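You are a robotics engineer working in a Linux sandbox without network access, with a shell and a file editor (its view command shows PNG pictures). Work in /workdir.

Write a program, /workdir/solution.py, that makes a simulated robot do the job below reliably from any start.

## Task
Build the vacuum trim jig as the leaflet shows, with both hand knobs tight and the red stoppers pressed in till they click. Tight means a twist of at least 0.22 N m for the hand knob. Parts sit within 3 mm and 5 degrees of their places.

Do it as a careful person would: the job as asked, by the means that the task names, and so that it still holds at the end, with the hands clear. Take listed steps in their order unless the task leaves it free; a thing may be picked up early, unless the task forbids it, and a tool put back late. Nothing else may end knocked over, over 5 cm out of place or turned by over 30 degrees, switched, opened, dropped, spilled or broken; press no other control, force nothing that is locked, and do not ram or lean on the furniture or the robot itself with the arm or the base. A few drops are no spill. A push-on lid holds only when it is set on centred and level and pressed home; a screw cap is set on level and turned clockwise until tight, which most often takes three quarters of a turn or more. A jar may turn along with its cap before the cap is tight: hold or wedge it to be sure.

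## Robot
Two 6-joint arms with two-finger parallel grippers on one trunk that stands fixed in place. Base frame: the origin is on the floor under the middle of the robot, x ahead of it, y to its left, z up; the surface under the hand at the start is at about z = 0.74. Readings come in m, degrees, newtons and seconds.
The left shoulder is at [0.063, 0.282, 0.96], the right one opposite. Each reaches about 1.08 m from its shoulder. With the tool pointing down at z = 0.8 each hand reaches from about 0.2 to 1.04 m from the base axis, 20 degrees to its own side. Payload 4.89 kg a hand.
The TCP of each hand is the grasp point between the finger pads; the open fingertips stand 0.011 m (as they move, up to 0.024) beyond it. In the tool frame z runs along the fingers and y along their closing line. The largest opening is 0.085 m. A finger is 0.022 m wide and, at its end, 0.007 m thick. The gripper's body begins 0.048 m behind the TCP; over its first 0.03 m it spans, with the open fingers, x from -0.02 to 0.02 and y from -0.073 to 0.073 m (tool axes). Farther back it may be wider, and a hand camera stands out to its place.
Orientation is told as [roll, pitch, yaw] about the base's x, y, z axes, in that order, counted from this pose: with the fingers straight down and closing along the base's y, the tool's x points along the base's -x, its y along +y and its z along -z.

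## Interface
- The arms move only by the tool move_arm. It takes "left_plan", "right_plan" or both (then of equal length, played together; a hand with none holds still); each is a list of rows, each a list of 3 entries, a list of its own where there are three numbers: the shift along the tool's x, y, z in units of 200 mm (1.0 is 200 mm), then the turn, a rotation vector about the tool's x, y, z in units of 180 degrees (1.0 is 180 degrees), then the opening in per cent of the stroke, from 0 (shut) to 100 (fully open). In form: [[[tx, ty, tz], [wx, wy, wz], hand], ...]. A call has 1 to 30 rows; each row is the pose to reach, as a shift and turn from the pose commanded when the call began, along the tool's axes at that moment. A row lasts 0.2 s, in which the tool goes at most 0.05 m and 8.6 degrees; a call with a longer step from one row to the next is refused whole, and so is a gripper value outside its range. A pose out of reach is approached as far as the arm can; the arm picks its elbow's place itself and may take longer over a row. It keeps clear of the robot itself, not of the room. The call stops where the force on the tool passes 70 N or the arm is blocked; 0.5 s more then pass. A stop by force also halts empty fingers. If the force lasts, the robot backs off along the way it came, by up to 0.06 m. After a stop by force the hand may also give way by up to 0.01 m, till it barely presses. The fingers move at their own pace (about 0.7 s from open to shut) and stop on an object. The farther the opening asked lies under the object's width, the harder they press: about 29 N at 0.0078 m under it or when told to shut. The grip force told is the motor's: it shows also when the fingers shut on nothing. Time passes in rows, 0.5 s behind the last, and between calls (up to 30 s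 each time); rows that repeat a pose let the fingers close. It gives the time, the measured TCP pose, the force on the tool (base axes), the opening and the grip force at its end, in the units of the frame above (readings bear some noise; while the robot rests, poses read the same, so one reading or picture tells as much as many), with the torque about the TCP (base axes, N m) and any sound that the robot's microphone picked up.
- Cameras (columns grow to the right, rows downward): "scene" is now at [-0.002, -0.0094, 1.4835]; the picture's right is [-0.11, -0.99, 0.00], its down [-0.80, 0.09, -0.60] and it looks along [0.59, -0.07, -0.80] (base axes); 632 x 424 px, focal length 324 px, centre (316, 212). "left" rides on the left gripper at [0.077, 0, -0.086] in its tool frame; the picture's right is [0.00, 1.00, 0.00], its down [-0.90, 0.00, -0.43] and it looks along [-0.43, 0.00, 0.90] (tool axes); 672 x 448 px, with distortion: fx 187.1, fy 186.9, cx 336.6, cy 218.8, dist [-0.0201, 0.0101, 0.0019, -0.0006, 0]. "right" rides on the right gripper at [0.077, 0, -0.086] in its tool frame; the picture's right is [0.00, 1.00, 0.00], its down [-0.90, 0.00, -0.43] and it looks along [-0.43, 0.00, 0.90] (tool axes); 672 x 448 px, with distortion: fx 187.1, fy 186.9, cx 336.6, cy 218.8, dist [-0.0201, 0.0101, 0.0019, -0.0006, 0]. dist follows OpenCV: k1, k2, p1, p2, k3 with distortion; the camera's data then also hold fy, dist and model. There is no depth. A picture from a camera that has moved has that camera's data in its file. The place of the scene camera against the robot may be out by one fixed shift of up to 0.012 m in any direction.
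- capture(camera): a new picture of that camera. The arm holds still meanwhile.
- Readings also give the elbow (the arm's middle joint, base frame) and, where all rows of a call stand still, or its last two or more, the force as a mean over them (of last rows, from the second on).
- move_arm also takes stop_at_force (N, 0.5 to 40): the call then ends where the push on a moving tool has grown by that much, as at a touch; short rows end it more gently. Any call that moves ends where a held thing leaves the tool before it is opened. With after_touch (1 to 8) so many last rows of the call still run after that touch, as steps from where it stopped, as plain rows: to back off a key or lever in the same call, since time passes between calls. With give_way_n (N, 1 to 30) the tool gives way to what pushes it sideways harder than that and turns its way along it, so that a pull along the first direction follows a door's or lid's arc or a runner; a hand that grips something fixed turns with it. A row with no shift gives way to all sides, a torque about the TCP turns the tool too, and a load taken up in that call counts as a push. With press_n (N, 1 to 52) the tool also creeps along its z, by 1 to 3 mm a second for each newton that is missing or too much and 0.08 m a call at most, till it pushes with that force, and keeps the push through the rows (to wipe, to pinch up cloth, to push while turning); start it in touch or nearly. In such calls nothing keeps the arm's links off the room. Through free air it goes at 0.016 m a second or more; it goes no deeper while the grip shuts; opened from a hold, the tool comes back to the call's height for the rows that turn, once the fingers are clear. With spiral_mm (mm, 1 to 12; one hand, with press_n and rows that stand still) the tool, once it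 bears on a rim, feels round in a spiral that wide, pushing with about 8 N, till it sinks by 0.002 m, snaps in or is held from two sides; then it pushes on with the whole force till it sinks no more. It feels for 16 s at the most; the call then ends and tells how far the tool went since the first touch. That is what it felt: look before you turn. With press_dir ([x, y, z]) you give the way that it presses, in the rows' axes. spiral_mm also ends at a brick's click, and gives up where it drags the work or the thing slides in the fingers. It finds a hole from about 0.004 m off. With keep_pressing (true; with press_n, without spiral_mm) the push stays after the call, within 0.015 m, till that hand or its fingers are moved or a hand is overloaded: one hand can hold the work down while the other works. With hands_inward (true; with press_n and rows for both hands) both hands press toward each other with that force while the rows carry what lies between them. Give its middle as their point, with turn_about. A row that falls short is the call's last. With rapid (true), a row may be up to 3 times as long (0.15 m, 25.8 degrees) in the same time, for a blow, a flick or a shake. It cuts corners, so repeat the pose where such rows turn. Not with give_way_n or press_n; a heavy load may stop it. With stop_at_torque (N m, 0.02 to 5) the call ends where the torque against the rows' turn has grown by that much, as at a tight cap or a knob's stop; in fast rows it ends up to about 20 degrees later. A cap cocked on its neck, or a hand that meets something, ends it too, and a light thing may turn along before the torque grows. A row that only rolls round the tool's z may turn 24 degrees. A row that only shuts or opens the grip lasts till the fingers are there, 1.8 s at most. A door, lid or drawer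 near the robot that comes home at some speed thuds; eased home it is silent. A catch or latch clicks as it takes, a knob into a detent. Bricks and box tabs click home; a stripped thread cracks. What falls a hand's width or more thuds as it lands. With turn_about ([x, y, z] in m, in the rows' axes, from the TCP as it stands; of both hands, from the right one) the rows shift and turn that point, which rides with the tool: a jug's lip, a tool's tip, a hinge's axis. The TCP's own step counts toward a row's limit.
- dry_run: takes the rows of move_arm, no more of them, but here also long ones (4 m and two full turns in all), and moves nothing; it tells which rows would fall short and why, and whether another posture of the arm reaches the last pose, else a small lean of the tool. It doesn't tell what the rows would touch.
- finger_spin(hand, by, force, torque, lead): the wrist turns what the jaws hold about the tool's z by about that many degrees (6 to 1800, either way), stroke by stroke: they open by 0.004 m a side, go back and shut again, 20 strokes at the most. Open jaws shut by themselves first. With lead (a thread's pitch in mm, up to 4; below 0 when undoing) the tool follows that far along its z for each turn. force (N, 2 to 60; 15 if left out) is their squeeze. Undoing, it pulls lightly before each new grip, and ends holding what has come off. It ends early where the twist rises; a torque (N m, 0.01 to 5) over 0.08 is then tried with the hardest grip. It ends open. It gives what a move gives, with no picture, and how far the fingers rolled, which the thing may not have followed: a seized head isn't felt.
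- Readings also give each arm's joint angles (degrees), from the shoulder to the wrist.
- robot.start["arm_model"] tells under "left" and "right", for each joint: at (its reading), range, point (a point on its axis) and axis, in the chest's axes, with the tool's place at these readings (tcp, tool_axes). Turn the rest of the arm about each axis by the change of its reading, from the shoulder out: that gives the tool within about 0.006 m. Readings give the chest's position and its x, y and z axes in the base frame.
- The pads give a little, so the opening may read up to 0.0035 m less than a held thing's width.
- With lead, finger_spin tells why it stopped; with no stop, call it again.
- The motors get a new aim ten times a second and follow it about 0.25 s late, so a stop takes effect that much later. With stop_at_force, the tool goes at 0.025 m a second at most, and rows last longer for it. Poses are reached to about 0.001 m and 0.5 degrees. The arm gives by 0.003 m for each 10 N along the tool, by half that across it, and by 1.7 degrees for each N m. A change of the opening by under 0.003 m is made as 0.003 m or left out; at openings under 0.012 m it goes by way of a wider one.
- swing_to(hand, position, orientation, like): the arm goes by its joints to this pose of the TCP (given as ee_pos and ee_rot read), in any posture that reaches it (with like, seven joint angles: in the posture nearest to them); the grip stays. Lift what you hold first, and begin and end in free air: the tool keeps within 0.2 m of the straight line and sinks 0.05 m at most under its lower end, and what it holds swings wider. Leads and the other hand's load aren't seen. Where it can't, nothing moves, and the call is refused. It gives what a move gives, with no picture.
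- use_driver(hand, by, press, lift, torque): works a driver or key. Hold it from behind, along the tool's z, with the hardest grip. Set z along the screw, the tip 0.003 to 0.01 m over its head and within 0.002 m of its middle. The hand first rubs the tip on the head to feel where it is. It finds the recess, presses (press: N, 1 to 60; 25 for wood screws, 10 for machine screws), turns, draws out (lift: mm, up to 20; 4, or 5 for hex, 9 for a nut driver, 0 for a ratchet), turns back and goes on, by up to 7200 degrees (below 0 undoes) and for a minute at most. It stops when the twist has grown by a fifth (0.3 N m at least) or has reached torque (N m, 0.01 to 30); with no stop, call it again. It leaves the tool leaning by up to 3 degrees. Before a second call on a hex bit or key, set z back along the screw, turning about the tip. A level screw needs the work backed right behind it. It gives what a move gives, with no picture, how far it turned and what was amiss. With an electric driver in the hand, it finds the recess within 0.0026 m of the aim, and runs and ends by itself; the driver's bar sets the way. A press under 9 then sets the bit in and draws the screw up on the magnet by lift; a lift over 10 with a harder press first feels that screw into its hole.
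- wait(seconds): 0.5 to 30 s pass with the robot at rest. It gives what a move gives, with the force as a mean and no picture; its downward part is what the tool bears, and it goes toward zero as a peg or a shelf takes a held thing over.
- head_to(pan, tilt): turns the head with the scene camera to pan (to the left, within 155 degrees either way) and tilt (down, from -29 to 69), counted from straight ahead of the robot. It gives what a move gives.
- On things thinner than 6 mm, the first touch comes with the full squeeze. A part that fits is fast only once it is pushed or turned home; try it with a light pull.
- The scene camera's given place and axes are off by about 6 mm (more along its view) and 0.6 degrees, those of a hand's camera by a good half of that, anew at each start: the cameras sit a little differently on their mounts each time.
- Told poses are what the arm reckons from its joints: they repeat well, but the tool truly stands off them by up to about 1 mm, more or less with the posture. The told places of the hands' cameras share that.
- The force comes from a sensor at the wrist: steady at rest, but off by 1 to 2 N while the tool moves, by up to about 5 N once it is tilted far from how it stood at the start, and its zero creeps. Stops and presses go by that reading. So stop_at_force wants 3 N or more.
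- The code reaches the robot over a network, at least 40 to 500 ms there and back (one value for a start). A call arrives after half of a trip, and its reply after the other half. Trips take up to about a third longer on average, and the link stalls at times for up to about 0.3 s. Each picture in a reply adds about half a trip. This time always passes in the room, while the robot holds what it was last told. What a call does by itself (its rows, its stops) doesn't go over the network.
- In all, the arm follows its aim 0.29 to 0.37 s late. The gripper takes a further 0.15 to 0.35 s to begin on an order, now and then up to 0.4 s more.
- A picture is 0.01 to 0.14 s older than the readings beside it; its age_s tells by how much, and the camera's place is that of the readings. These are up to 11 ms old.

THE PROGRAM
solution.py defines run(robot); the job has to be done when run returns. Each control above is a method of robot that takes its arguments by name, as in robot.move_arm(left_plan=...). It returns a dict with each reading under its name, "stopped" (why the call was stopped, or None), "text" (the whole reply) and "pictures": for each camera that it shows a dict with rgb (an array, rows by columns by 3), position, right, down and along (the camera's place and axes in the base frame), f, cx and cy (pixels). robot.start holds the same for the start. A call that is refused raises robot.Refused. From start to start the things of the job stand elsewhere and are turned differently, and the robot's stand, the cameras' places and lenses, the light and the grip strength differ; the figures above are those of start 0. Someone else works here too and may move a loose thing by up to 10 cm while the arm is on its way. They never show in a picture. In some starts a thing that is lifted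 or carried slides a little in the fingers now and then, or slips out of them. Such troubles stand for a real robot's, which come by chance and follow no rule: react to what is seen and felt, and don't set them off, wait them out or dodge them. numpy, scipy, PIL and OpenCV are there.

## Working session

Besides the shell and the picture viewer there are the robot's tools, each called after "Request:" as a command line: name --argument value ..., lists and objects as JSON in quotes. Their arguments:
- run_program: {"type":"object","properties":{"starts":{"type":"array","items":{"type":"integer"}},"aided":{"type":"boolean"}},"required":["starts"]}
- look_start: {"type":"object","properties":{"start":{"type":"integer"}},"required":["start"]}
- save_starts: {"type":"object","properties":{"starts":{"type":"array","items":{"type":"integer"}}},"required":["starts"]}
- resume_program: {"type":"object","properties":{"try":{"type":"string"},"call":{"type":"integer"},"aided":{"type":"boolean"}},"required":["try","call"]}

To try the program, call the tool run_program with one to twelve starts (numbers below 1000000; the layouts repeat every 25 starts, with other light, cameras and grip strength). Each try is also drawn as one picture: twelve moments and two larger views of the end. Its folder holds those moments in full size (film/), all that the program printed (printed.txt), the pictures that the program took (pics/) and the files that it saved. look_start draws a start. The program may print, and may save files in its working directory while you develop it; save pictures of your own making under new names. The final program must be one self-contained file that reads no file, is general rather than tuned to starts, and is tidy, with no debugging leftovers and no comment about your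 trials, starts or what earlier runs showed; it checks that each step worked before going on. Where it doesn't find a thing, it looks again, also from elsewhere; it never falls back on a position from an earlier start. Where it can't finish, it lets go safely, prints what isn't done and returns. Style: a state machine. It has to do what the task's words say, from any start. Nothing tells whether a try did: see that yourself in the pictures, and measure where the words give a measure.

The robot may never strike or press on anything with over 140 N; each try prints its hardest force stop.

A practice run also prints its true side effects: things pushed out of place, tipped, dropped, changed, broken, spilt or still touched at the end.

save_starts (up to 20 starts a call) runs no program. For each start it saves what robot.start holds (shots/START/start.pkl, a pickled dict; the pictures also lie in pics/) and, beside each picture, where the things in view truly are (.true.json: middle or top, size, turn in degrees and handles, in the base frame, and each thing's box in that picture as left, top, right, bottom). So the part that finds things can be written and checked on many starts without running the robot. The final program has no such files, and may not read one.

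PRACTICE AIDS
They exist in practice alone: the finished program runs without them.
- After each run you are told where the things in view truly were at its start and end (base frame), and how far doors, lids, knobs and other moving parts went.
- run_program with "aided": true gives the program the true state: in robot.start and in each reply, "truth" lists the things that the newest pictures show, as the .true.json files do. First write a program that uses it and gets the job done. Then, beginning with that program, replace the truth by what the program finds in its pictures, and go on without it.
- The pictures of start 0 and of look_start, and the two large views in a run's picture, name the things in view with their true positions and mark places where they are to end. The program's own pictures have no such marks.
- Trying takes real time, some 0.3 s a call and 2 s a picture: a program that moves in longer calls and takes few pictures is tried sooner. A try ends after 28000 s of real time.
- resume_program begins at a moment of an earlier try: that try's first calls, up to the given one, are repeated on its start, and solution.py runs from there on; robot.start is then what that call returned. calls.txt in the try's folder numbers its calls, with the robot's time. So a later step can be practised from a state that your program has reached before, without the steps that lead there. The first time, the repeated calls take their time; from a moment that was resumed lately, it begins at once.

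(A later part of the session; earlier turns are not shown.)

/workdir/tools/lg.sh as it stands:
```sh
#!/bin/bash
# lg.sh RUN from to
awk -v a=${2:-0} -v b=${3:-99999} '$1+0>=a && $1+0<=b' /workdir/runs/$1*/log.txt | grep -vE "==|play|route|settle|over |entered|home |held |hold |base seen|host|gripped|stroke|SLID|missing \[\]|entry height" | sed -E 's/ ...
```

```bash
cd /workdir; cat src/h_plan.py; sed -n 1,222p src/b_shape.py | grep -n "def \|class "
```

```text
# ---------------------------------------------------------------- how to hold and move a part

LEAST_GAP, WIDEST_GAP = 0.003, 0.007    # between an open finger and the part
KNOB_SWING = 0.056                      # the opening at which the fingers swing round a knob's bar
ROUND = ('ball', 'bushing', 'stopper', 'ring', 'dowel')
HALF_TURN = ('knob', 'baffle', 'plain wall', 'gasket', 'crown')
UNSTEADY = [('stopper', 69)]            # a part may be found at this tilt, but does not stay so when it is put down


def faces(width, half, low, high, turns=(0,), places=(0,), frames=(np.eye(4),)):
    """Opposite faces that the fingers can take, square to y (mm): their length, bottom and top, and places on them."""
    return width, half, low, high, places, [frame @ pose(R=turn('z', degrees)) for degrees in turns for frame in frames]


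def slab_faces(thickness, height, half, low, turns, places):
    """The sides of a slab, taken from its top or its bottom; and its top and bottom, taken from either side."""
    top, bottom, *sides = ([pose((0, 0, height / 2 * MM), turn('z', spin) @ turn('x', tilt)) for spin in turns]
                           for tilt in (0, 180, -90, 90))
    return [faces(thickness, half, low - height / 2, height / 2, [0], places, top + bottom),
            faces(height, half, -thickness / 2, thickness / 2, [0], places, sides[0] + sides[1])]


GRIP_FACES = {
    'ball': [faces(16, 0, 14, 24)],
    'bushing': [faces(24, 0, 15.5, 24)],
    'stopper': [faces(18, 0, 9, 21)],
    'ring': [faces(22, 0, 0, 10)],
    'dowel': [faces(10, 0, 13, 34)],
    'knob': [faces(12, 18, 17, 30, places=(-12, 0, 12)), faces(44, 3, 14, 30, [90]),
             faces(30, 6, -5, 5, [0, 180], frames=[pose((0, 0, 0.015), turn('x', 90))])],
    'long wall': slab_faces(16, 63, 110, 33, [0, 180], range(-80, 81, 20)),
    'hose wall': slab_faces(15, 55, 48, 30, [90, 270], (-28, -22, 0, 22, 28)),
    'baffle': slab_faces(15, 55, 48, 37, [90], (-28, -14, 0, 14, 28)),
    'plain wall': slab_faces(15, 55, 48, 30, [90], (-28, -22, 0, 22, 28)),
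    'gasket': [faces(16, 66, 0, 4, [0, 180], (-51, -38, -24, 0, 24, 38, 51), [pose((0, 0.052, 0))])],
    'nest': [faces(42, 38, 12, 28, [0, 180])],
    'crown': slab_faces(42, 22, 38, 0, [0], [0]),
}


def symmetric(kind, T, any_turn=False):
    """All poses in which a part lies just as it does at this one."""
    turns = range(0, 360, 15 if kind in ROUND or any_turn else 180 if kind in HALF_TURN else 360)
    poses = [T @ pose(R=turn('z', degrees)) for degrees in turns]
    if kind in TWO_ENDED:
        poses += [S @ pose(2 * SHAPES[kind].middle, turn('x', 180)) for S in poses]
    return np.array(poses)


class Grasps:
    """Ways to hold a part at one width, or up to leeway under it: poses of the tool on the part, and how poor each is."""

    def __init__(self, kind, width, tools, costs, leeway=0.004):
        self.width, self.leeway = width, leeway
        self.hull, self.wanted = hand_hull(width + 0.001, width + 2 * LEAST_GAP)
        keep = (SHAPES[kind].hull.distance(self.hull, tools) >= self.wanted).all(0)
        self.tools, self.cost = tools[keep], costs[keep]


def pad_depth(points, width):
    """How far points, given in the tool's frame, lie within the outline of the pads."""
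    beyond = points[:, 2] - fingertip(width)
    return np.minimum(0.011 - np.abs(points[:, 0]), np.minimum(-beyond, beyond + 0.036))


@cache
def face_grasps(kind):
    """All grasps that lay the pads flat on faces of a part."""
    groups = []
    for width, half, low, high, places, frames in GRIP_FACES[kind]:
        face = np.array([(u, 0, z) for u in np.arange(-half, half + 1, 2) for z in np.arange(low + 0.5, high)]) * MM
        tilts = range(-165, 181, 15) if kind in SMALL else range(-50, 51, 5 if kind == 'gasket' else 10)
        depths = range(5) if kind == 'gasket' else range(-6 if kind == 'dowel' else 0, 17, 2)
        tools = np.array([pose((place * MM, 0, (low + high) / 2 * MM), turn('y', tilt) @ FINGERS_DOWN)
                          @ pose((aside * MM, 0, depth * MM - fingertip(width * MM)))
                          for tilt, place, aside, depth
                          in product(tilts, places, range(-9, 10, 3) if half < 10 else [0], depths)])
        weights = np.array([ramp(pad_depth(apply(back, face), width * MM), 0, 0.003) for back in inverse(tools)])
        share = weights.sum(1) / weights.sum(1).max()
        lever = weights @ face[:, 0] / (weights.sum(1) + 1e-9)
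        costs, firm = 4 * (1 - share) ** 2 + (lever / 0.04) ** 2, share > (0.12 if kind == 'dowel' else 0.3)
        costs += 20 * np.maximum(0.3 - share, 0)
        groups.append(Grasps(kind, width * MM, np.concatenate([frame @ tools[firm] for frame in frames]),
                             np.tile(costs[firm], len(frames))))
    return groups


def pinches(thing):
    """Grasps from above on whatever of a part lies opposite, for parts whose faces the fingers can't get at."""
    points, found = apply(thing.pose, thing.shape.faces[:, :3]), {}
    for bearing, lean, aside, depth in product(range(0, 360, 15), (-30, -15, 0, 15, 30), (-6, 0, 6), range(-3, 10, 3)):
        tool = pose(thing.middle, turn('z', bearing) @ turn('y', lean) @ FINGERS_DOWN) @ pose((aside * MM, 0, (depth - 24) * MM))
        local = apply(inverse(tool), points)
        local = local[pad_depth(local, 0.02) > 0]
        if len(local) > 10:
            ends = [local[side * local[:, 1] > (side * local[:, 1]).max() - 0.001].mean(0) for side in (-1, 1)]
            slant, span = angle_between(ends[1] - ends[0], (0, 1, 0)), np.ptp(local[:, 1])
            if slant < 38 and span > 0.008 and pad_depth(np.array(ends), 0.02).min() > 0.002:
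                width = np.ceil(span / 0.003) * 0.003
                tool = tool @ pose((0, np.mean(ends, 0)[1], 0.024 - fingertip(width)))
                off = np.linalg.norm(np.cross(apply(inverse(tool), thing.middle) - ends[0], unit(ends[1] - ends[0])))
                found.setdefault(width, []).append((inverse(thing.pose) @ tool, (slant / 12) ** 2 + (off / 0.008) ** 2))
    return [Grasps(thing.kind, width, *map(np.array, zip(*ways)), 0.012) for width, ways in found.items()]


def backed_off(tool, distance):
    """The tool drawn back as nearly straight up as the planes of its pads allow."""
    return shifted(tool, distance * unit(UP - tool[2, 1] * tool[:3, 1]))


def hand_room(arm, hull, wanted, tools, obstacles):
    """The room that hand and wrist have to spare at each of the tool's poses."""
    room = (clearance(hull, tools, obstacles) - wanted).min(0)
    for joints in arm.kinematics.wrist_joints(arm.kinematics.stance(tools)):
        poses = np.tile(np.eye(4), (len(tools), 1, 1))
        poses[:, :3, 3] = joints
        room = np.minimum(room, clearance(WRIST_HOUSING, poses, obstacles)[0])
    return room


def strain(arm, grasps, tools, obstacles, lift):
    """How awkward each of the tool's poses is for an arm; infinite where it can't be taken, or lifted from there."""
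    stance = arm.kinematics.stance(tools)
    slack = np.minimum(arm.kinematics.slack(stance), arm.kinematics.slack(stance + (0, 0, lift, 0, 0, 0)))
    tilt = np.degrees(np.arccos(np.clip(-tools[:, 2, 2], -1, 1)))
    usable = (slack > 0) & (tools[:, 2, 3] + fingertip(grasps.width) * tools[:, 2, 2] - 0.011 * np.abs(tools[:, 2, 0]) > TABLE)
    room = np.zeros(len(tools))
    room[usable] = hand_room(arm, grasps.hull, grasps.wanted, tools[usable], obstacles)
    cost = ((tilt / 42) ** 2 + 10 * tools[:, 2, 1] ** 2 + (stance[:, 5] / 165) ** 6 + 0.1 * (stance[:, 5] / 90) ** 2
            + ramp(slack, 0.015, 0) + 1.5 * ramp(room, 0.005, 0.0008) ** 3)
    for T in arm.shunned:
        alike = (np.abs(tools[:, :3, 1] @ T[:3, 1]) > 0.9) & (tools[:, :3, 2] @ T[:3, 2] > 0.97)
        cost += 3 * alike * ramp(np.linalg.norm(tools[:, :3, 3] - T[:3, 3], axis=1), 0.02, 0)
    return np.where(room > 0.0008, cost, np.inf)


def stroke_strain(arm, grasps, tools, axis, obstacles):
    """How awkward it is to screw a knob down by half turns that begin at each of the tool's poses."""
    wide = copy(grasps)
    wide.hull, wide.wanted = hand_hull(grasps.width, KNOB_SWING)
    cost = (np.degrees(np.arccos(np.clip(-tools[:, 2, 2], -1, 1))) / 12) ** 2
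    cost[(arm.kinematics.stance(tools)[:, 5] < 14) | (np.abs(tools[:, 2, 1]) > 0.01) | (grasps.width > 0.02)] = np.inf
    for degrees in range(0, 181, 20):
        usable = np.isfinite(cost)
        turned = turned_about(np.eye(4), axis, -degrees) @ tools[usable]
        cost[usable] += strain(arm, wide, turned, obstacles, 0.007) / 10
    return cost


class Stop:
    """A place where a part is taken up or set down: for each arm and grasp, its best pose there and the cost."""

    def __init__(self, groups, poses, extras, arms, obstacles, screwed=False):
        self.ways = [(arm, grasps, k) for arm in arms for grasps in groups for k in range(len(grasps.tools))]
        costs = []
        for arm, grasps in product(arms, groups):
            upward = np.einsum('pi,gij->jpg', poses[:, 2, :3], grasps.tools[:, :3, :3])
            row, column = np.nonzero((upward[2] < -0.44) & (np.abs(upward[1]) < 0.76))
            costs.append(np.full(upward.shape[1:], np.inf))
            tools = poses[row] @ grasps.tools[column]
            cost = strain(arm, grasps, tools, obstacles, 0.025 if screwed else 0.05) + grasps.cost[column] / 2
            for stud in np.unique(poses[:, :3, 3], axis=0) if screwed else ():
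                mine = np.isfinite(cost) & (poses[row, :3, 3] == stud).all(1)
                cost[mine] += stroke_strain(arm, grasps, tools[mine], stud, obstacles)
            costs[-1][row, column] = cost
        costs = np.concatenate(costs, 1) + np.reshape(extras, (-1, 1))
        self.poses, self.best, self.cost = poses, costs.argmin(0), costs.min(0)


class Transfer:
    """The best way to take a part from one stop to another in one grasp."""

    def __init__(self, source, target):
        costs = source.cost + target.cost
        k = costs.argmin()
        self.cost = costs[k]
        self.arm, self.grasps, row = source.ways[k]
        self.grasp = self.grasps.tools[row]
        self.start, self.end, self.choice = source.poses[source.best[k]], target.poses[target.best[k]], target.best[k]


def resting_poses(kind, toppled):
    """The poses in which a part lies still over the origin, and how unsafe each is; a toppled slab may lie on any side."""
    shape, sides = SHAPES[kind], [np.eye(3)]
    if toppled and kind in SMALL:
        sides = [turn('x', tilt) for tilt in RESTING_TILTS[kind] if (kind, tilt) not in UNSTEADY]
    elif toppled and kind not in ('gasket', 'nest'):
        sides = [R for R in SIDES_DOWN.as_matrix()[2:] if kind != 'hose wall' or R[2, 0] > -0.5]
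    for side in sides:
        level = abs(side[2, 2]) > 0.99
        for yaw in range(0, 180 if level and kind in HALF_TURN else 360, 360 if level and kind in ROUND else 30):
            R = turn('z', yaw) @ side
            risk = {'ball': 2, 'dowel': 1, 'gasket': 6}.get(kind, 0) if side[2, 2] > 0.99 else 3 * (kind not in SMALL)
            yield pose(-R @ shape.middle * (1, 1, 0) - (shape.corners @ R[2]).min() * UP, R), risk


def room_for(kind, poses, obstacles):
    """How far a part is from the obstacles at each of the poses."""
    return np.min([thing.shape.hull.distance(SHAPES[kind].hull, inverse(thing.pose) @ poses).min(0) for thing in obstacles], 0)


def roll_off_risk(kind, region, points):
    """From 0 to 1: how likely a part that topples or slips at these points is to roll off the bench's front edge."""
    return (kind in ROUND) * ramp(apply(inverse(region.frame), points)[..., 1] - region.y_range[0], 0.12, 0)


def free_spots(kind, region, obstacles, arms, count):
    """Places on the bench with much room for a part, far enough apart and in easy reach."""
    points = region.points(0.02).reshape(-1, 3)
    probe = Hull([np.array([[0, 0, 0.004], [0, 0, 0.05]])], SIDES)
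    room = np.min([thing.shape.hull.distance(probe, inverse(thing.pose) @ np.array([pose(p) for p in points]))[0]
                   for thing in obstacles], axis=0)
    far = np.array([np.linalg.norm((points - arm.kinematics.shoulder)[:, :2], axis=1) for arm in arms])
    spots = []
    for distance in (*far, far.max(0)) * count:
        worth = (np.minimum(room, SHAPES[kind].radius + 0.06) - 0.25 * np.maximum(distance - 0.62, 0)
                 - 0.015 * roll_off_risk(kind, region, points))
        spots.append(points[worth.argmax()])
        room = np.where(np.linalg.norm(points - spots[-1], axis=1) < 0.07, 0, room)
    return spots


def resting_places(kind, origin, region, obstacles, arms):
    """Poses in which a part, taken up at origin, can lie on the bench with room round it, and how unsafe each is."""
    for spot in free_spots(kind, region, obstacles, arms, 2):
        for T, risk in resting_poses(kind, origin[2, 2] < 0.9):
            T = shifted(T, spot)
            if room_for(kind, T[None], obstacles)[0] > 0.012:
                yield T, risk + 2 * roll_off_risk(kind, region, spot)


def relay_transfer(kind, source, target, arms, obstacles, region, whim):
    """The first leg of the best way to the target on which the part is set down and taken anew, and its whole cost.

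    Each side that the part can lie on is made dearer by up to whim, at random: a way that has failed is not kept to.
    """
    arrivals, departures, dearer = [], [], defaultdict(lambda: whim * RANDOM.random())
    for T, risk in resting_places(kind, source.poses[0], region, obstacles, arms):
        risk += dearer[round(T[2, 2], 2)]
        departures.append(Stop(face_grasps(kind), symmetric(kind, T), 1 + risk, arms, obstacles))
        arrivals.append(departures[-1])
        if kind == 'gasket' or kind in ROUND and abs(T[2, 2]) < 0.9:
            level = pose(T[:3, 3] * (1, 1, 0) + (TABLE + 0.018) * UP, turn('z', yaw_of(T)) @ turn('x', 90))
            poses = np.r_[symmetric(kind, T), symmetric(kind, shifted(T, 0.008 * UP) if kind == 'gasket' else level)]
            arrivals[-1] = Stop(face_grasps(kind), poses, np.repeat([1, 3], len(poses) // 2), arms, obstacles)
    onward = np.array([(stop.cost + target.cost).min() for stop in departures])
    between = np.array([[(a.cost + b.cost).min() for b in arrivals] for a in departures])
    for _ in range(2 if arrivals else 0):
        onward = np.minimum(onward, (between + onward).min(1))
    legs = [(Transfer(source, stop), rest) for stop, rest in zip(arrivals, onward)]
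    return min(((leg, leg.cost + rest) for leg, rest in legs), key=lambda way: way[1], default=(None, np.inf))


def pinch_transfer(thing, arms, obstacles, region):
    """The best way to pinch a part as it lies and to put it down, lying just so, where there is room."""
    groups, foot = pinches(thing), thing.corners[:, 2].min()
    centred = shifted(thing.pose, (0.002 - foot) * UP - thing.middle * (1, 1, 0))
    poses = [flat_pose(*spot, yaw) @ centred for spot in free_spots(thing.kind, region, obstacles, arms, 1)
             for yaw in range(0, 360, 45)]
    stops = [Stop(groups, np.array(options), 0, arms, obstacles) for options in ([thing.pose], poses) if groups]
    return Transfer(*stops) if stops else None


def way_down(arm, grasps, origin, obstacles, region):
    """The best pose at which to let go of the part in a hand, as it is held now."""
    kind, held = arm.load.kind, copy(grasps)
    held.tools, held.cost = inverse(arm.hold)[None], np.zeros(1)
    places = list(resting_places(kind, origin, region, obstacles, [arm])) + [(origin, 4)]
    options = [(shifted(S, drop * UP), risk + 400 * drop) for T, risk in places for S in symmetric(kind, T)
               for drop in (0, 0.004, 0.01, 0.025)]
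    poses, risks = map(np.array, zip(*options))
    stop = Stop([held], poses, risks, [arm], obstacles)
    return poses[stop.best[0]] if np.isfinite(stop.cost[0]) else shifted(origin, 0.02 * UP)


def fingertips_on(point, tilts):
    """Poses of the tool at which the shut fingertips stand on a point: flat, or if tilted, by an edge."""
    return np.array([pose(point, turn('y', tilt) @ FINGERS_DOWN) @ pose((0.011 * np.sign(tilt), 0, -fingertip(0)))
                     for tilt in tilts])


def drag_transfer(thing, arms, obstacles, loose, region):
    """The best way to draw a part along under the shut fingertips, to where the fingers can take it."""
    shape, kind = thing.shape, thing.kind
    top = apply(thing.pose, shape.faces[shape.faces[:, 3:6] @ thing.pose[2, :3] > 0.6, :3])
    top = top[np.argsort(np.linalg.norm((top - thing.middle)[:, :2], axis=1))]
    places = list(product(top[np.geomspace(1, len(top), 10).astype(int) - 1], (0.001, 0.005, 0.011), range(0, 360, 30)))
    tools = np.concatenate([flat_pose(*point + height * UP, spin) @ fingertips_on((0, 0, 0), (0, -20, 20, -40, 40))
                            for point, height, spin in places])
    costs = np.repeat([(np.linalg.norm(point - thing.middle) / 0.04) ** 2 + 200 * height for point, height, _ in places], 5)
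    lengthwise = thing.pose[:3, np.ptp(shape.corners, axis=0).argmax()]
    ends, extras = [], []
    for bearing in np.arctan2(lengthwise[1], lengthwise[0]) + np.arange(16) * np.pi / 8:
        path = np.array([shifted(thing.pose, way * np.array([np.cos(bearing), np.sin(bearing), 0])) for way in np.arange(19) * 0.01])
        rooms = (room_for(kind, path, things) for things in ([t for t in obstacles if t not in loose], obstacles))
        clear, untouched = (np.minimum.accumulate(room) > min(room[0], 0.003) - 0.002 for room in rooms)
        for k in (3, 5, 8, 12, 18):
            if clear[k] and region.holds(apply(path[k], shape.middle)):
                taking = Stop(face_grasps(kind), symmetric(kind, path[k]), 0, arms, obstacles).cost.min()
                ends.append(path[k])
                extras.append(min(taking, 12) + 0.15 * k + 5 * (not untouched[k])
                              + 3 * ramp(room_for(kind, path[k:k + 1], obstacles)[0], 0.03, 0))
    groups = [Grasps(kind, 0, inverse(thing.pose) @ tools, costs)]
    if ends and len(groups[0].tools):
        return Transfer(Stop(groups, thing.pose[None], 0, arms, obstacles), Stop(groups, np.array(ends), extras, arms, obstacles))


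def press_pose(arm, stopper, obstacles):
    """The tool's pose at which the shut fingertips stand on a stopper."""
    tools = fingertips_on(0.0215 * UP, (0, -10, 10, -20, 20, -30, 30))
    poses = symmetric('stopper', stopper.pose)
    turns = [gap(T @ tools[0], arm.aim)[1] / 200 for T in poses]
    stop = Stop([Grasps('stopper', 0, tools, np.zeros(len(tools)))], poses, turns, [arm], obstacles)
    way = Transfer(stop, stop)
    if not np.isfinite(way.cost):
        raise Upset('the hand finds no way to press a stopper')
    return way.start @ way.grasp


def shift_into_reach(base, home, tools, arms, obstacles):
    """A free shift of the base after which an arm can take each of the tool's poses, which go along with it.

    It is None where there is no need for one, or no gain from it. The base stays within 45 mm of its home.
    """
    def slack(shifts):
        moved = np.array([pose(shift) for shift in shifts])[:, None] @ tools
        return np.max([arm.kinematics.slack(arm.kinematics.stance(moved)) for arm in arms], 0).min(1)

    now, steps = slack(np.zeros((1, 3)))[0], np.arange(-45, 46) * MM
    shifts = grid(pose(home - base.pose[:3, 3]), steps, steps, 0)[np.hypot(*np.meshgrid(steps, steps)) <= 0.045]
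    gains = np.minimum(slack(shifts), 0.012) - now - 0.02 * np.linalg.norm(shifts, axis=1) if now < 0.002 else np.zeros(0)
    for shift in shifts[np.argsort(-gains)[:np.count_nonzero(gains > 0.002)]]:
        room = room_for('base', np.array([shifted(base.pose, share * shift) for share in np.linspace(0, 1, 6)]), obstacles)
        if room.min() >= min(room[0], 0.004):
            return shift
10:def rounded(length, width, corner=0.0):
20:def circle(diameter):
24:def resample(line, spacing):
34:def evenly_turned(count):
39:def crossing(solid, origins, rays):
49:class Hull:
52:    def __init__(self, pieces, normals):
59:    def beyond(self, other, poses):
67:    def distance(self, other, poses):
72:class Shape:
75:    def __init__(self, spacing):
86:    def line(self, points, frame=np.eye(4), spacing=None):
90:    def loop(self, outline, z, at=(0, 0), frame=np.eye(4)):
94:    def paint(self, outline, z, colour, at=(0, 0), frame=np.eye(4)):
102:    def solid(self, outline, low, high, at=(0, 0), frame=np.eye(4)):
111:    def skin(self, outline, low, high, colour, at=(0, 0), frame=np.eye(4)):
127:    def block(self, length, width, low, high, colour, corner=0.0, at=(0, 0), frame=np.eye(4), bevel=0.0):
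143:    def rod(self, diameter, low, high, colour, at=(0, 0), frame=np.eye(4)):
146:    def ball(self, diameter, z, colour):
155:    def corners(self):
159:    def hull(self):
163:    def middle(self):
167:    def radius(self):
170:    def sketch(self, count):
181:    def hides(self, points, eye):
189:    def gleam(self, eyes, ups, areas):
196:    def outline(self, eyes):
218:    def showing(self, eyes):
```

```bash
cd /workdir; cat src/c_parts.py | sed -n 105,172p; grep -n "def top_of" -A16 src/*.py; sed -n 49,70p src/b_shape.py; grep -E "found|missing|search|leaflet|survey" runs/043_start113/log.txt | cut -c1-150
```

```text
            shape.paint(rounded(13, 88), z, None, (100.5 * side, 0))
    for side in (-1, 1):
        for z in (0, 4):
            shape.paint(circle(9.6), z, None, (80 * side, 0))
        shape.solid(rounded(260, 16), 0, 4, (0, 52 * side))
        shape.solid(rounded(28, 100), 0, 4, (80 * side, 0))
        shape.solid(rounded(23, 100), 0, 4, (118.5 * side, 0))
    return shape


def nest_shape():
    shape = Shape(4.0)
    shape.block(270, 128, 0, 12, 'black', corner=10)
    shape.block(96, 42, 12, 28, 'black', corner=10)
    shape.paint(rounded(250.8, 110.8, 15.9), 12, None)
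    shape.paint(rounded(245.2, 105.2, 13.1), 12, 'black')
    for side in (-1, 1):
        shape.paint(circle(9.9), 12, None, (80 * side, 0))
        shape.paint(circle(12), 12, None, (62 * side, -32))
        shape.paint(circle(10.5), 28, None, (28 * side, 0))
    return shape


def crown_shape():
    shape = Shape(2.5)
    shape.block(96, 42, 0, 22, 'yellow', corner=10)
    shape.paint(rounded(84.3, 30.3, 9.5), 22, None)
    shape.paint(rounded(79.7, 25.7, 7.2), 22, 'yellow')
    for side in (-1, 1):
        for z in (0, 22):
            shape.paint(circle(11), z, None, (28 * side, 0))
    return shape


def turned_shape(colour, steps, bore=None):
    """A round part from its steps, each a diameter and the height of its top."""
    shape, low = Shape(1.8), 0
    for diameter, high in steps:
        shape.rod(diameter, low, high, colour)
        low = high
    for z in (0, low) if bore else ():
        shape.paint(circle(bore), z, None)
    return shape


def ball_shape():
    shape = turned_shape('steel', [(7.5, 14), (15.5, 24), (6, 28.5)])
    shape.ball(12, 34, 'steel')
    return shape


def knob_shape():
    shape = Shape(2.2)
    shape.rod(18, 0, 2, 'brass')
    shape.paint(circle(8), 0, None)
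    shape.rod(19.6, 2, 14, 'black')
    shape.block(44, 12, 14, 30, 'black', corner=3, bevel=0.4)
    return shape


SHAPES = {'base': base_shape(), 'tips': tips_shape(), 'rack': rack_shape(), 'rest': rest_shape(),
          'leaflet': leaflet_shape(), 'backdrop': backdrop_shape(), 'long wall': long_wall_shape(),
          'plain wall': cross_wall_shape(), 'baffle': cross_wall_shape(holes=True),
          'hose wall': cross_wall_shape(nipple=True), 'gasket': gasket_shape(), 'nest': nest_shape(),
          'crown': crown_shape(), 'ball': ball_shape(), 'knob': knob_shape(),
          'bushing': turned_shape('brass', [(15.6, 15.5), (24, 24)], bore=9.3),
          'stopper': turned_shape('red', [(10.6, 9), (17.6, 21)]),
          'ring': turned_shape('steel', [(22, 10)], bore=8.6), 'dowel': turned_shape('steel', [(9.2, 34)])}
src/g_small.py:121:def top_of(things, points):
src/g_small.py-122-    """The height of the highest of the things, or of the bench, at these points."""
src/g_small.py-123-    top = np.full(len(points), TABLE)
src/g_small.py-124-    for thing in things:
src/g_small.py-125-        near = np.flatnonzero(np.linalg.norm((points - thing.middle)[:, :2], axis=1) < thing.shape.radius)
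src/g_small.py-126-        back = inverse(thing.pose)
src/g_small.py-127-        above = apply(back, np.c_[points[near, :2], np.full(len(near), 2.0)])
src/g_small.py-128-        for solid in thing.shape.solids if len(near) else ():
src/g_small.py-129-            enter, leave = crossing(solid, above, -back[:3, 2])
src/g_small.py-130-            top[near] = np.maximum(top[near], np.where(enter < leave, 2.0003 - enter, 0))
src/g_small.py-131-    return top
src/g_small.py-132-
src/g_small.py-133-
src/g_small.py-134-def unlikeliness(thing, others):
src/g_small.py-135-    """What speaks against a pose of a small part: that it floats, or sinks into something, or is a rare one."""
src/g_small.py-136-    tilt = angle_between(thing.pose[:3, 2], UP)
src/g_small.py-137-    if thing.corners[:, 2].max() < top_of(others, thing.middle[None])[0] + 0.006:
class Hull:
    """Convex pieces, each bounded along the same directions, for telling how far apart two bodies are."""

    def __init__(self, pieces, normals):
        size = max(map(len, pieces))
        self.corners = np.float32([np.resize(piece, (size, 3)) for piece in pieces]).transpose(1, 0, 2)
        self.normals = np.float32(normals)
        extent = self.corners @ self.normals.T
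        self.low, self.high = extent.min(0), extent.max(0)

    def beyond(self, other, poses):
        """How far each piece of another hull, at each of the poses, lies outside each piece of this one."""
        poses = np.float32(poses)
        normals = self.normals @ poses[:, :3].transpose(2, 1, 0)
        extent = (other.corners.reshape(-1, 3) @ normals[:3].reshape(3, -1)).reshape(*other.corners.shape[:2], -1, len(poses))
        low, high = extent.min(0) + normals[3], extent.max(0) + normals[3]
        return np.maximum(low - self.high[:, None, :, None], self.low[:, None, :, None] - high).max(2)

    def distance(self, other, poses):
        """For each piece of another hull and each of its poses: at least how far it is from this hull."""
        return np.maximum(self.beyond(other, poses), other.beyond(self, inverse(poses)).transpose(1, 0, 2)).min(0)

  91.4 == survey call 66 real 151 cpu 9 mem 204 
  91.4 leaflet (np.float64(0.006534327363120746), np.float64(0.006635347962693213)) edges 0.65
  91.4 found rack [  -0.19 -171.97   12.5 ] tilt 0
  91.4 found long wall [-218.07    7.07   31.5 ] tilt 0
  91.4 found long wall [-297.93  -61.15   31.5 ] tilt 0
  91.4 found nest [468.99 -47.6   14.01] tilt 0
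  91.4 found gasket [-386.3    24.18   16.  ] tilt 0
  91.4 found crown [ 255.34 -154.84   11.  ] tilt 0
  91.4 found baffle [281.99  79.12  27.5 ] tilt 0
  91.4 found plain wall [318.87 147.69  27.5 ] tilt 0
  91.4 found hose wall [246.86 -52.23  27.5 ] tilt 0
  91.4 found knob [  35.46 -235.99   16.93] tilt 178
  91.4 found bushing [ 123.03 -248.8    12.03] tilt 0
  91.4 found ring [  42.06 -164.68   24.01] tilt 0
  91.4 found bushing [ 353.04 -217.15   12.09] tilt 0
  91.4 found ring [-183.58 -220.06    4.97] tilt 0
  91.4 found stopper [  6.79 132.01  10.61] tilt 0
  91.4 found knob [ 193.53 -163.35   16.06] tilt 54
  91.4 found ball [-233.83 -169.09   20.05] tilt 0
  91.4 found stopper [ 233.95 -212.1     8.63] tilt 2
  91.4 found dowel [ -36.74 -230.14   16.98] tilt 0
  91.4 found ball [-100.1  -120.84   24.98] tilt 0
  91.4 missing ['dowel']
  91.4 == search call 66 real 313 cpu 67 mem 649 
  91.4 search [ 412.   -265.     15.01]
 132.8 missing ['dowel']
 132.8 == search call 73 real 362 cpu 71 mem 649 
 132.8 search [ 384.   -265.     15.01]
 144.0 missing ['dowel']
 144.0 == search call 79 real 381 cpu 75 mem 649 
 144.0 search [324.    95.    15.01]
 165.8 missing ['dowel']
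 165.8 == search call 88 real 409 cpu 78 mem 649 
 165.8 search [ 272.   -261.     15.01]
 183.1 missing ['dowel']
1005.8 SETBACK 3 no dowel was found
1005.8 == survey call 475 real 2307 cpu 170 mem 649 dowel
1089.2 leaflet (np.float64(0.0008842862919660542), np.float64(0.4528195809725322)) edges 0.55
1089.2 found dowel [  22.87 -120.13   17.  ] tilt 0
1089.2 missing []
```

```bash
cd /workdir; tools/lg.sh 043_start107 490 560 190 | grep -v "route\|settle" | head -70
```

```text
 504.2 RETRY nest
 516.3 RETRY nest
 526.7 RETRY nest
 538.1 RETRY nest
 546.9 RETRY nest
 560.0 height 0.6
```

```bash
cd /workdir; cat tools/lg.sh; awk '$1>478 && $1<562' runs/043_start107/log.txt | grep -v "route\|play" | cut -c1-170
```

```text
#!/bin/bash
# lg.sh RUN from to
awk -v a=${2:-0} -v b=${3:-99999} '$1+0>=a && $1+0<=b' /workdir/runs/$1*/log.txt | grep -vE "==|play|route|settle|over |entered|home |held |hold |base seen|host|gripped|stroke|SLID|missing \[\]|entry height" | sed -E 's/np.float64//g; s/ +/ /g; s/ level \[[^]]*\]//' | cut -c1-${4:-150}
 478.4 fetch nest moved 1.1 0.2 edges 0.74 colour 0.99 len 584
 483.7 gripped 42.0 for 42.0 37.0
 483.7 == carry call 275 real 957 cpu 84 mem 603 nest
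 490.6 == aim call 276 real 973 cpu 84 mem 603 nest
 490.6 held 0.26
 490.6 SLID? 0.26 -> 0.71 (np.float64(0.006477599724412264), np.float64(0.3307680085394403))
 490.6 hold [ 0.7  -0.01  6.44] [ 0.1  -0.28  0.13]
 496.6 base seen [0.28 1.34 0.11] [-0.    0.01  0.11] length 302 edges 0.75
 501.1    settle 1 0.78
 502.5    settle 2 0.28
 502.5 == insert call 282 real 994 cpu 88 mem 603 nest
 502.5 over part off [ 0.17 -0.19 30.87] [ 0.1  -0.48 -0.02] F [ 0.2 -0.2 -5. ] T [0.01 0.03 0.01]
 504.2 entered part off [-0.25 -0.55 28.17] [-0.   -0.68 -0.12] F [ 0.3  0.4 -5.6] T [-0.08  0.05  0.  ]
 504.2 == withdraw call 283 real 996 cpu 88 mem 603 nest
 504.2 RETRY nest
 505.8 == aim call 284 real 998 cpu 88 mem 603 nest
 505.8 held 0.75
 505.8 hold [0.   0.13 0.33] [ 0.01  0.17 -0.06]
 507.6 base seen [ 0.01 -0.08 -0.03] [-0.    0.01 -0.02] length 281 edges 0.74
 510.3    settle 1 1.37
 511.7    settle 2 0.76
 513.3    settle 3 0.42
 514.7    settle 4 0.12
 514.7 == insert call 292 real 1022 cpu 88 mem 603 nest
 514.7 over part off [ 0.08  0.01 31.08] [0.19 0.08 0.05] F [ 0.9 -0.3 -4.5] T [0.01 0.15 0.01]
 516.3 entered part off [-0.2  -0.06 28.98] [ 0.19 -0.02  0.05] F [ 0.8  0.2 -5. ] T [-0.05  0.13 -0.01]
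 516.3 == withdraw call 293 real 1026 cpu 88 mem 603 nest
 516.3 RETRY nest
 517.6 == aim call 294 real 1030 cpu 88 mem 603 nest
 517.6 held 0.73
 517.6 hold [-0.09  0.04 -0.07] [ 0.2   0.09 -0.1 ]
 519.3 base seen [ 0.   -0.03  0.03] [-0.    0.01 -0.03] length 289 edges 0.75
 522.0    settle 1 0.49
 523.4    settle 2 0.60
 525.0    settle 3 0.32
 525.0 == insert call 301 real 1050 cpu 88 mem 603 nest
 525.0 over part off [ 0.88 -0.13 31.89] [-0.1  -0.03  0.18] F [ 0.3  0.3 -5.3] T [-0.07  0.04 -0.01]
 526.7 entered part off [ 0.39 -0.63 28.29] [-0.1  -0.03  0.18] F [ 0.6  0.4 -4.9] T [ 0.02  0.11 -0.03]
 526.7 == withdraw call 302 real 1054 cpu 88 mem 603 nest
 526.7 RETRY nest
 528.0 == aim call 303 real 1057 cpu 88 mem 603 nest
 528.0 held 0.73
 528.0 hold [-0.   -0.01 -0.16] [ 0.21 -0.16  0.08]
 529.7 base seen [ 0.06  0.32 -0.03] [0.   0.01 0.02] length 283 edges 0.75
 532.4    settle 1 1.56
 533.9    settle 2 0.82
 535.2    settle 3 0.60
 536.6    settle 4 0.39
 536.6 == insert call 311 real 1075 cpu 88 mem 603 nest
 536.6 over part off [-0.24 -0.1  31.5 ] [-0.11 -0.19 -0.12] F [ 0.9  0.8 -5.2] T [-0.11  0.15  0.  ]
 538.1 entered part off [-0.74 -0.03 29.2 ] [-0.11 -0.19 -0.12] F [ 0.7  0.8 -5.3] T [-0.11  0.11  0.  ]
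 538.1 == withdraw call 312 real 1079 cpu 88 mem 603 nest
 538.1 RETRY nest
 539.5 == aim call 313 real 1083 cpu 88 mem 603 nest
 539.5 held 0.73
 539.5 hold [0.08 0.09 0.42] [-0.25  0.1  -0.  ]
 541.1 base seen [-0.14 -0.39  0.04] [-0.   -0.   -0.04] length 286 edges 0.75
 543.8    settle 1 0.35
 545.2    settle 2 0.28
 545.2 == insert call 319 real 1097 cpu 89 mem 603 nest
 545.2 over part off [ 0.25  0.58 30.92] [ 0.13  0.02 -0.08] F [ 0.5  0.4 -5.4] T [-0.08  0.09  0.  ]
 546.9 entered part off [-0.25  0.51 28.42] [0.13 0.02 0.02] F [ 1.1  0.7 -5.1] T [-0.13  0.16 -0.01]
 546.9 == withdraw call 320 real 1102 cpu 89 mem 603 nest
 546.9 RETRY nest
 548.3 == aim call 321 real 1106 cpu 89 mem 603 nest
 548.3 held 0.73
 548.3 hold [-0.02 -0.    0.03] [ 0.    0.03 -0.01]
 550.0 base seen [-0.06  0.31 -0.14] [-0.   -0.01  0.03] length 287 edges 0.75
 552.7    settle 1 0.50
 554.1    settle 2 0.71
 555.4    settle 3 0.12
 555.4 == insert call 328 real 1121 cpu 89 mem 603 nest
 555.4 over part off [ 0.12 -0.58 30.56] [-0.07 -0.05  0.01] F [ 0.7  0.5 -4.5] T [-0.1   0.12  0.  ]
 557.0 entered part off [-0.09 -0.37 24.66] [-0.07 -0.05  0.01] F [ 0.   0.5 -4.5] T [-0.08  0.1  -0.03]
 557.0 held 0.72
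 557.0 hold [0.01 0.01 0.  ] [ 0.01 -0.03 -0.01]
 557.0 entry height 25.3
 560.0 home part off [-0.53 -0.99 -0.04] [-0.18  0.12  0.11] F [ 0.3  1.  -4.9] T [-0.04  0.02  0.02]
 560.0 held 0.69
 560.0 hold [ 0.02 -0.04 -0.12] [ 0.09 -0.02  0.03]
 560.0 height 0.6
 560.0 == release call 332 real 1133 cpu 89 mem 603 nest
```

```bash
cd /workdir; sed -n 39,47p src/b_shape.py; cat src/g_small.py
```

```text
def crossing(solid, origins, rays):
    """Where rays enter and leave a convex solid, in units of their length."""
    normals, low, high = solid
    origins, rays = (np.asarray(v, np.float32) for v in np.broadcast_arrays(origins, rays))
    start, rate = (normals @ v.reshape(-1, 3).T for v in (origins, rays))
    rate[rate == 0] = 1e-9
    a, b = (low - start) / rate, (high - start) / rate
    return np.minimum(a, b).max(0).reshape(rays.shape[:-1]), np.maximum(a, b).min(0).reshape(rays.shape[:-1])



# ---------------------------------------------------------------- finding small parts

RESTING_TILTS = {'ball': (0, 92), 'bushing': (0, 77, 180), 'stopper': (0, 69, 95, 180), 'dowel': (0, 90),
                 'ring': (0, 90), 'knob': (0, 102, 180)}
SMALL = tuple(RESTING_TILTS)
TWO_ENDED = ('dowel', 'ring')


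def novelty(view):
    """Where a picture shows colours, or edges of many directions, that no known thing accounts for."""
    usable = view.open & (view.strange >= 0)
    field = edge_field(cv2.GaussianBlur(view.smooth, (0, 0), 0.6) / view.camera.white, 0.07)
    field *= (cv2.erode(np.uint8(usable & ~view.known_edges.any(2)), np.ones((3, 3), np.uint8)) > 0)[..., None]
    strength = cv2.GaussianBlur(np.linalg.norm(field, axis=2), (0, 0), 5)
    corners = strength - 0.8 * np.linalg.norm(cv2.GaussianBlur(field, (0, 0), 5), axis=2)
    strange = cv2.GaussianBlur(view.strange * usable, (0, 0), 5)
    return corners * (0.5 + strange) + 0.08 * strange ** 2


def loose_spots(views, known, region, count):
    """Points in space where all views agree that something unknown lies."""
    points = np.array([region.points(0.004, level) for level in (0.008, 0.02, 0.032)])
    ground = top_of([t for t in known if t.kind in ('base', 'nest')], points[0].reshape(-1, 3)) - TABLE
    points += ground.reshape(*points.shape[1:3], 1) * UP
    total, weights = np.zeros(points.shape[:3]), np.zeros(points.shape[:3])
    for view in views:
        seen = np.linalg.norm(points - view.eye, axis=-1) < 0.33
        seen[seen] = view.sees(points[seen], known)
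        column, row = np.rint(view.project(points[seen])).astype(int).T
        weight = np.linalg.norm(points[seen] - view.eye, axis=1) ** -3
        total[seen] += weight * np.log(novelty(view)[row, column] + 0.02)
        weights[seen] += weight
    score = np.exp((total + 15 * np.log(0.02)) / (weights + 15)) - 0.04
    return [points[score[:, row, column].argmax(), row, column] for row, column in peaks(score.max(0), count, 3)]


@cache
def attitudes(kind):
    """Rotations that cover all ways in which a small part can lie."""
    count, spins = (200, range(0, 180, 15)) if kind == 'knob' else (420, [0])
    return np.array([R @ turn('z', spin) for R in evenly_turned(count) for spin in spins
                     if R[2, 2] > -0.01 or kind not in TWO_ENDED])


class Patch:
    """The part of a view round a point, as a camera aimed at that point would show it, at 1 mm a pixel."""

    BODY, SHIFT = 28, 22

    def __init__(self, view, centre, others):
        self.sight = centre - view.eye
        self.distance = np.linalg.norm(self.sight)
        self.axes = aligning(UP, unit(self.sight))
        self.zoom = view.focal[0] / self.distance * MM / 3
        steps = np.arange(-self.BODY - self.SHIFT, self.BODY + self.SHIFT + 1) * MM
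        points = grid(pose(centre, self.axes), steps, steps, 0)
        pixels = view.project(points)
        self.image, self.strange = view.sample(pixels), np.maximum(read(view.strange, pixels), 0)
        self.shine = read(view.shine, pixels)
        known = read(view.known_edges, pixels, cv2.INTER_NEAREST)
        fresh = ramp((known * unit(read(edge_field(view.smooth, 1), pixels))).sum(-1), 0.85, 0.4)
        self.edges = edge_field(self.image, 0.04) * fresh[..., None]
        nearer = points + (view.eye - points) * 0.02 / self.distance
        self.seen = view.sees(nearer.reshape(-1, 3), [t for t in others if t.kind in SMALL or t.middle[2] > centre[2]])
        self.seen = self.seen.reshape(points.shape[:2])

    def amount(self, colour):
        """The area in square mm that has this colour, near the middle."""
        core = slice(self.SHIFT + 10, -self.SHIFT - 10)
        return (likeness(colour, self.image) * self.strange * self.seen)[core, core].sum()

    def cells(self, offsets):
        local = offsets @ self.axes
        xy = local[..., :2] * self.distance / (self.distance + local[..., 2:])
        column, row = np.moveaxis(np.clip(np.rint(xy / MM), -self.BODY, self.BODY).astype(int) + self.BODY, -1, 0)
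        return row * (2 * self.BODY + 1) + column

    def scores(self, shape, rotations, offsets):
        """The evidence for a shape in each of the rotations, with its middle at each of the offsets."""
        side = 2 * self.BODY + 1
        colours = sorted(set(shape.colours) - {None})
        layers = np.dstack([self.edges, np.ones(self.seen.shape), self.shine]
                           + [worth_of(c, self.image, self.strange) for c in colours]) * self.seen[..., None]
        layers = cv2.GaussianBlur(np.float32(layers), (0, 0), 0.8)
        windows = np.lib.stride_tricks.sliding_window_view(layers, (side, side), (0, 1))[::2, ::2]
        eyes = shape.middle - self.sight @ rotations
        points, along, length = shape.outline(eyes)
        along = (along @ rotations.transpose(0, 2, 1) @ self.axes)[..., :2]
        length = length * np.linalg.norm(along, axis=-1) / MM * self.zoom
        edge_cells = self.cells((points - shape.middle) @ rotations.transpose(0, 2, 1))
        face_cells = self.cells((shape.faces[:, :3] - shape.middle) @ rotations.transpose(0, 2, 1))
        face_layer = 4 + np.array([colours.index(c) if c else 0 for c in shape.colours])
        direction, areas = doubled(along), shape.showing(eyes) / MM ** 2 * self.zoom ** 2
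        values = np.c_[length * direction[..., 0], length * direction[..., 1], -0.2 * length,
                       GLOSS * shape.gleam(eyes, rotations[:, 2], areas), areas]
        cells = np.c_[edge_cells, edge_cells + side ** 2, edge_cells + 2 * side ** 2,
                      face_cells + 3 * side ** 2, face_cells + face_layer * side ** 2]
        used = values != 0
        templates = sparse.csr_matrix((np.float32(values[used]), cells[used], np.r_[0, np.cumsum(used.sum(1))]),
                                      (len(rotations), layers.shape[2] * side ** 2))
        scores = templates @ np.ascontiguousarray(windows.reshape(len(windows) ** 2, -1).T)
        shifts = np.clip(np.rint((offsets @ self.axes)[:, :2] / MM / 2 + self.SHIFT / 2), 0, self.SHIFT).astype(int)
        return scores[:, shifts[:, 1] * (self.SHIFT + 1) + shifts[:, 0]]


def views_of(views, point, count, others):
    """The nearest views that see a point, from sides as different as may be."""
    around = point + np.r_[np.eye(3), -np.eye(3)[:2]] * 0.008
    worth = {view: view.sees(around, others).mean() ** 2 / np.linalg.norm(point - view.eye) ** 2 for view in views}
    chosen = []
    while len(chosen) < count and worth and max(worth.values()) > 0:
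        best = max(worth, key=worth.get)
        chosen.append(best)
        worth = {view: value * ramp(angle_between(view.eye - point, best.eye - point), -5, 25)
                 for view, value in worth.items() if view is not best}
    return chosen


def top_of(things, points):
    """The height of the highest of the things, or of the bench, at these points."""
    top = np.full(len(points), TABLE)
    for thing in things:
        near = np.flatnonzero(np.linalg.norm((points - thing.middle)[:, :2], axis=1) < thing.shape.radius)
        back = inverse(thing.pose)
        above = apply(back, np.c_[points[near, :2], np.full(len(near), 2.0)])
        for solid in thing.shape.solids if len(near) else ():
            enter, leave = crossing(solid, above, -back[:3, 2])
            top[near] = np.maximum(top[near], np.where(enter < leave, 2.0003 - enter, 0))
    return top


def unlikeliness(thing, others):
    """What speaks against a pose of a small part: that it floats, or sinks into something, or is a rare one."""
    tilt = angle_between(thing.pose[:3, 2], UP)
    if thing.corners[:, 2].max() < top_of(others, thing.middle[None])[0] + 0.006:
        return np.inf
    room = clearance(thing.shape.hull, thing.pose[None], others).min() / MM
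    sunk = (TABLE - thing.corners[:, 2].min()) / MM if tilt < 3 else -room
    rare = 8 * (3 < tilt < 177) + 14 * (thing.kind == 'ring' and 20 < tilt < 160) + 20 * (thing.kind == 'ball' and tilt > 110)
    return rare + 4 * max(room - 1.2, 0) + 4 * max(sunk - 2, 0)


class Guess:
    """A small part at a pose, with what the pictures and its support say for it."""

    def __init__(self, views, thing, others):
        self.thing, self.rating = thing, Rating(views, thing, others)
        self.worth = self.rating.evidence - unlikeliness(thing, others)


def rest_on(thing, others):
    """Lets a part down onto what is just under it, or lifts it out of that; tells whether there is such a thing."""
    lifts = np.arange(-4, 4.1, 0.25) * MM
    free = clearance(thing.shape.hull, np.array([shifted(thing.pose, z * UP) for z in lifts]), others).min(0) > -1e-4
    if free[0] or not free[-1]:
        return False
    thing.pose = shifted(thing.pose, lifts[free][0] * UP)
    return True


def settled(views, thing, others):
    """Refines a small part; where it lies about as such parts come to rest, it is taken to lie just so."""
    refine(views, [thing], FREE, NEAR, others)
    if thing.kind in TWO_ENDED and thing.pose[2, 2] < 0:
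        thing.pose = thing.pose @ pose(2 * thing.shape.middle, turn('x', 180))
    R = thing.pose[:3, :3]
    bearing = np.degrees(np.arctan2(R[1, 2], R[0, 2])) + 90
    if thing.kind != 'knob':
        thing.pose[:3, :3] = turn('z', bearing) @ turn('x', angle_between(R[:, 2], UP))
    free = Guess(views, thing, others)
    for tilt in RESTING_TILTS[thing.kind]:
        rest = turn('z', bearing if 0 < tilt < 180 else yaw_of(R)) @ turn('x', tilt)
        off = min(gap(pose(R=R), pose(R=rest @ turn('z', spin)))[1] for spin in (0, 180))
        if (off if thing.kind == 'knob' else angle_between(R[:, 2], rest[:, 2])) < (30 if tilt % 180 == 0 else 12):
            resting = fitted(views, thing.kind, pose(thing.middle - rest @ thing.shape.middle, rest),
                             spread(0.005, (0.001, 0.001, 10)), NEAR, others)
            if rest_on(resting, others):
                refine(views, [resting], spread((0.005, 0.005, 0.0004), (0.001, 0.001, 10)), NEAR[1:], others)
            guess = Guess(views, resting, others)
            if guess.worth > free.worth - 0.04 * free.rating.length:
                return guess
    return free


def identify(views, spot, kinds, others):
    """Guesses at the small part near a spot: the best for each of the kinds that its colour allows."""
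    views = views_of(views, spot, 4, others)
    patches = [Patch(view, spot, others) for view in views]
    if len(patches) < 2:
        return []
    steps = np.arange(-14, 15, 2) * MM
    offsets = np.array(list(product(steps, steps, np.arange(-26, 15, 2) * MM)))
    ground = top_of(others, grid(pose(spot), 2 * steps, 2 * steps, 0).reshape(-1, 3)).max()
    guesses = []
    for kind in kinds:
        shape, rotations = SHAPES[kind], attitudes(kind)
        colour, least = {'stopper': ('red', 50), 'bushing': ('brass', 80), 'knob': ('black', 120)}.get(kind, ('grey', 25))
        if np.mean([patch.amount(colour) for patch in patches]) < least:
            continue
        scores = np.concatenate([sum(patch.scores(shape, rotations[k:k + 420], offsets) for patch in patches)
                                 for k in range(0, len(rotations), 420)])
        foot = (rotations[:, 2] @ (shape.corners - shape.middle).T).min(1)[:, None] + spot[2] + offsets[:, 2]
        scores[(foot < TABLE - 0.003) | (foot > ground + 0.004)] = -np.inf
        best, place = scores.max(1), scores.argmax(1)
        tilts = np.degrees(np.arccos(rotations[:, 2, 2]))
        bands = [np.flatnonzero((tilts >= low) & (tilts < high)) for low, high in pairwise((0, 1, 58, 95, 135, 181))]
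        starts = [band[best[band].argmax()] for band in bands if len(band)]
        tries = [settled(views, Thing(kind, pose(spot + offsets[place[k]] - rotations[k] @ shape.middle, rotations[k])),
                         others) for k in starts if best[k] > max(0.5 * best.max(), 0)]
        guesses += sorted(tries, key=lambda guess: -guess.worth)[:1]
    return guesses


def find_small(views, wanted, known, region, refuted):
    """The wanted small parts, a kind for each, as far as the views show them; it takes more where one was refuted."""
    found, wanted = [], list(wanted)

    def accept(guesses, least):
        for guess in sorted(guesses, key=lambda guess: -guess.worth):
            thing = guess.thing
            doubts = sum(t.kind == thing.kind and np.linalg.norm(t.middle - thing.middle) < 0.008 for t in refuted)
            overlap = any(t.touches(thing.middle, 0.003) or room_for(thing.kind, thing.pose[None], [t])[0] < -0.004 for t in found)
            if (guess.worth > least + 8 * doubts and thing.kind in wanted and not overlap
                    and region.widened(0.012).holds(thing.middle)):
                found.append(thing)
                wanted.remove(thing.kind)

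    for least in (24, 10):
        if wanted:
            fresh, guesses = [view.discounting(known + found) for view in views], []
            for spot in loose_spots(fresh, known + found, region, len(wanted) + 5):
                if wanted and not any(thing.touches(spot, 0.004) for thing in found):
                    guesses += identify(fresh, spot, sorted(set(wanted)), known + found)
                    accept(guesses, 70 if {'bushing', 'knob', 'ring', 'stopper'} & set(wanted) else 35)
            accept(guesses, least)
    return found


def has_gone(views, thing, others):
    """Whether the views show that a thing is no longer at its place; one that was only nudged is followed."""
    views = views_of(views, thing.middle, 3, others) if thing.kind in SMALL else nearest_views(views, thing, 3)
    if not views:
        return False
    nudged = fitted(views, thing.kind, thing.pose, NUDGED, NEAR, others)
    rating = Rating(views, nudged, others)
    if rating.length > 20 and rating.edges > 0.55:
        thing.pose = nudged.pose
    return rating.length > 20 and (rating.edges < 0.38 or rating.colour < 0.35)
```

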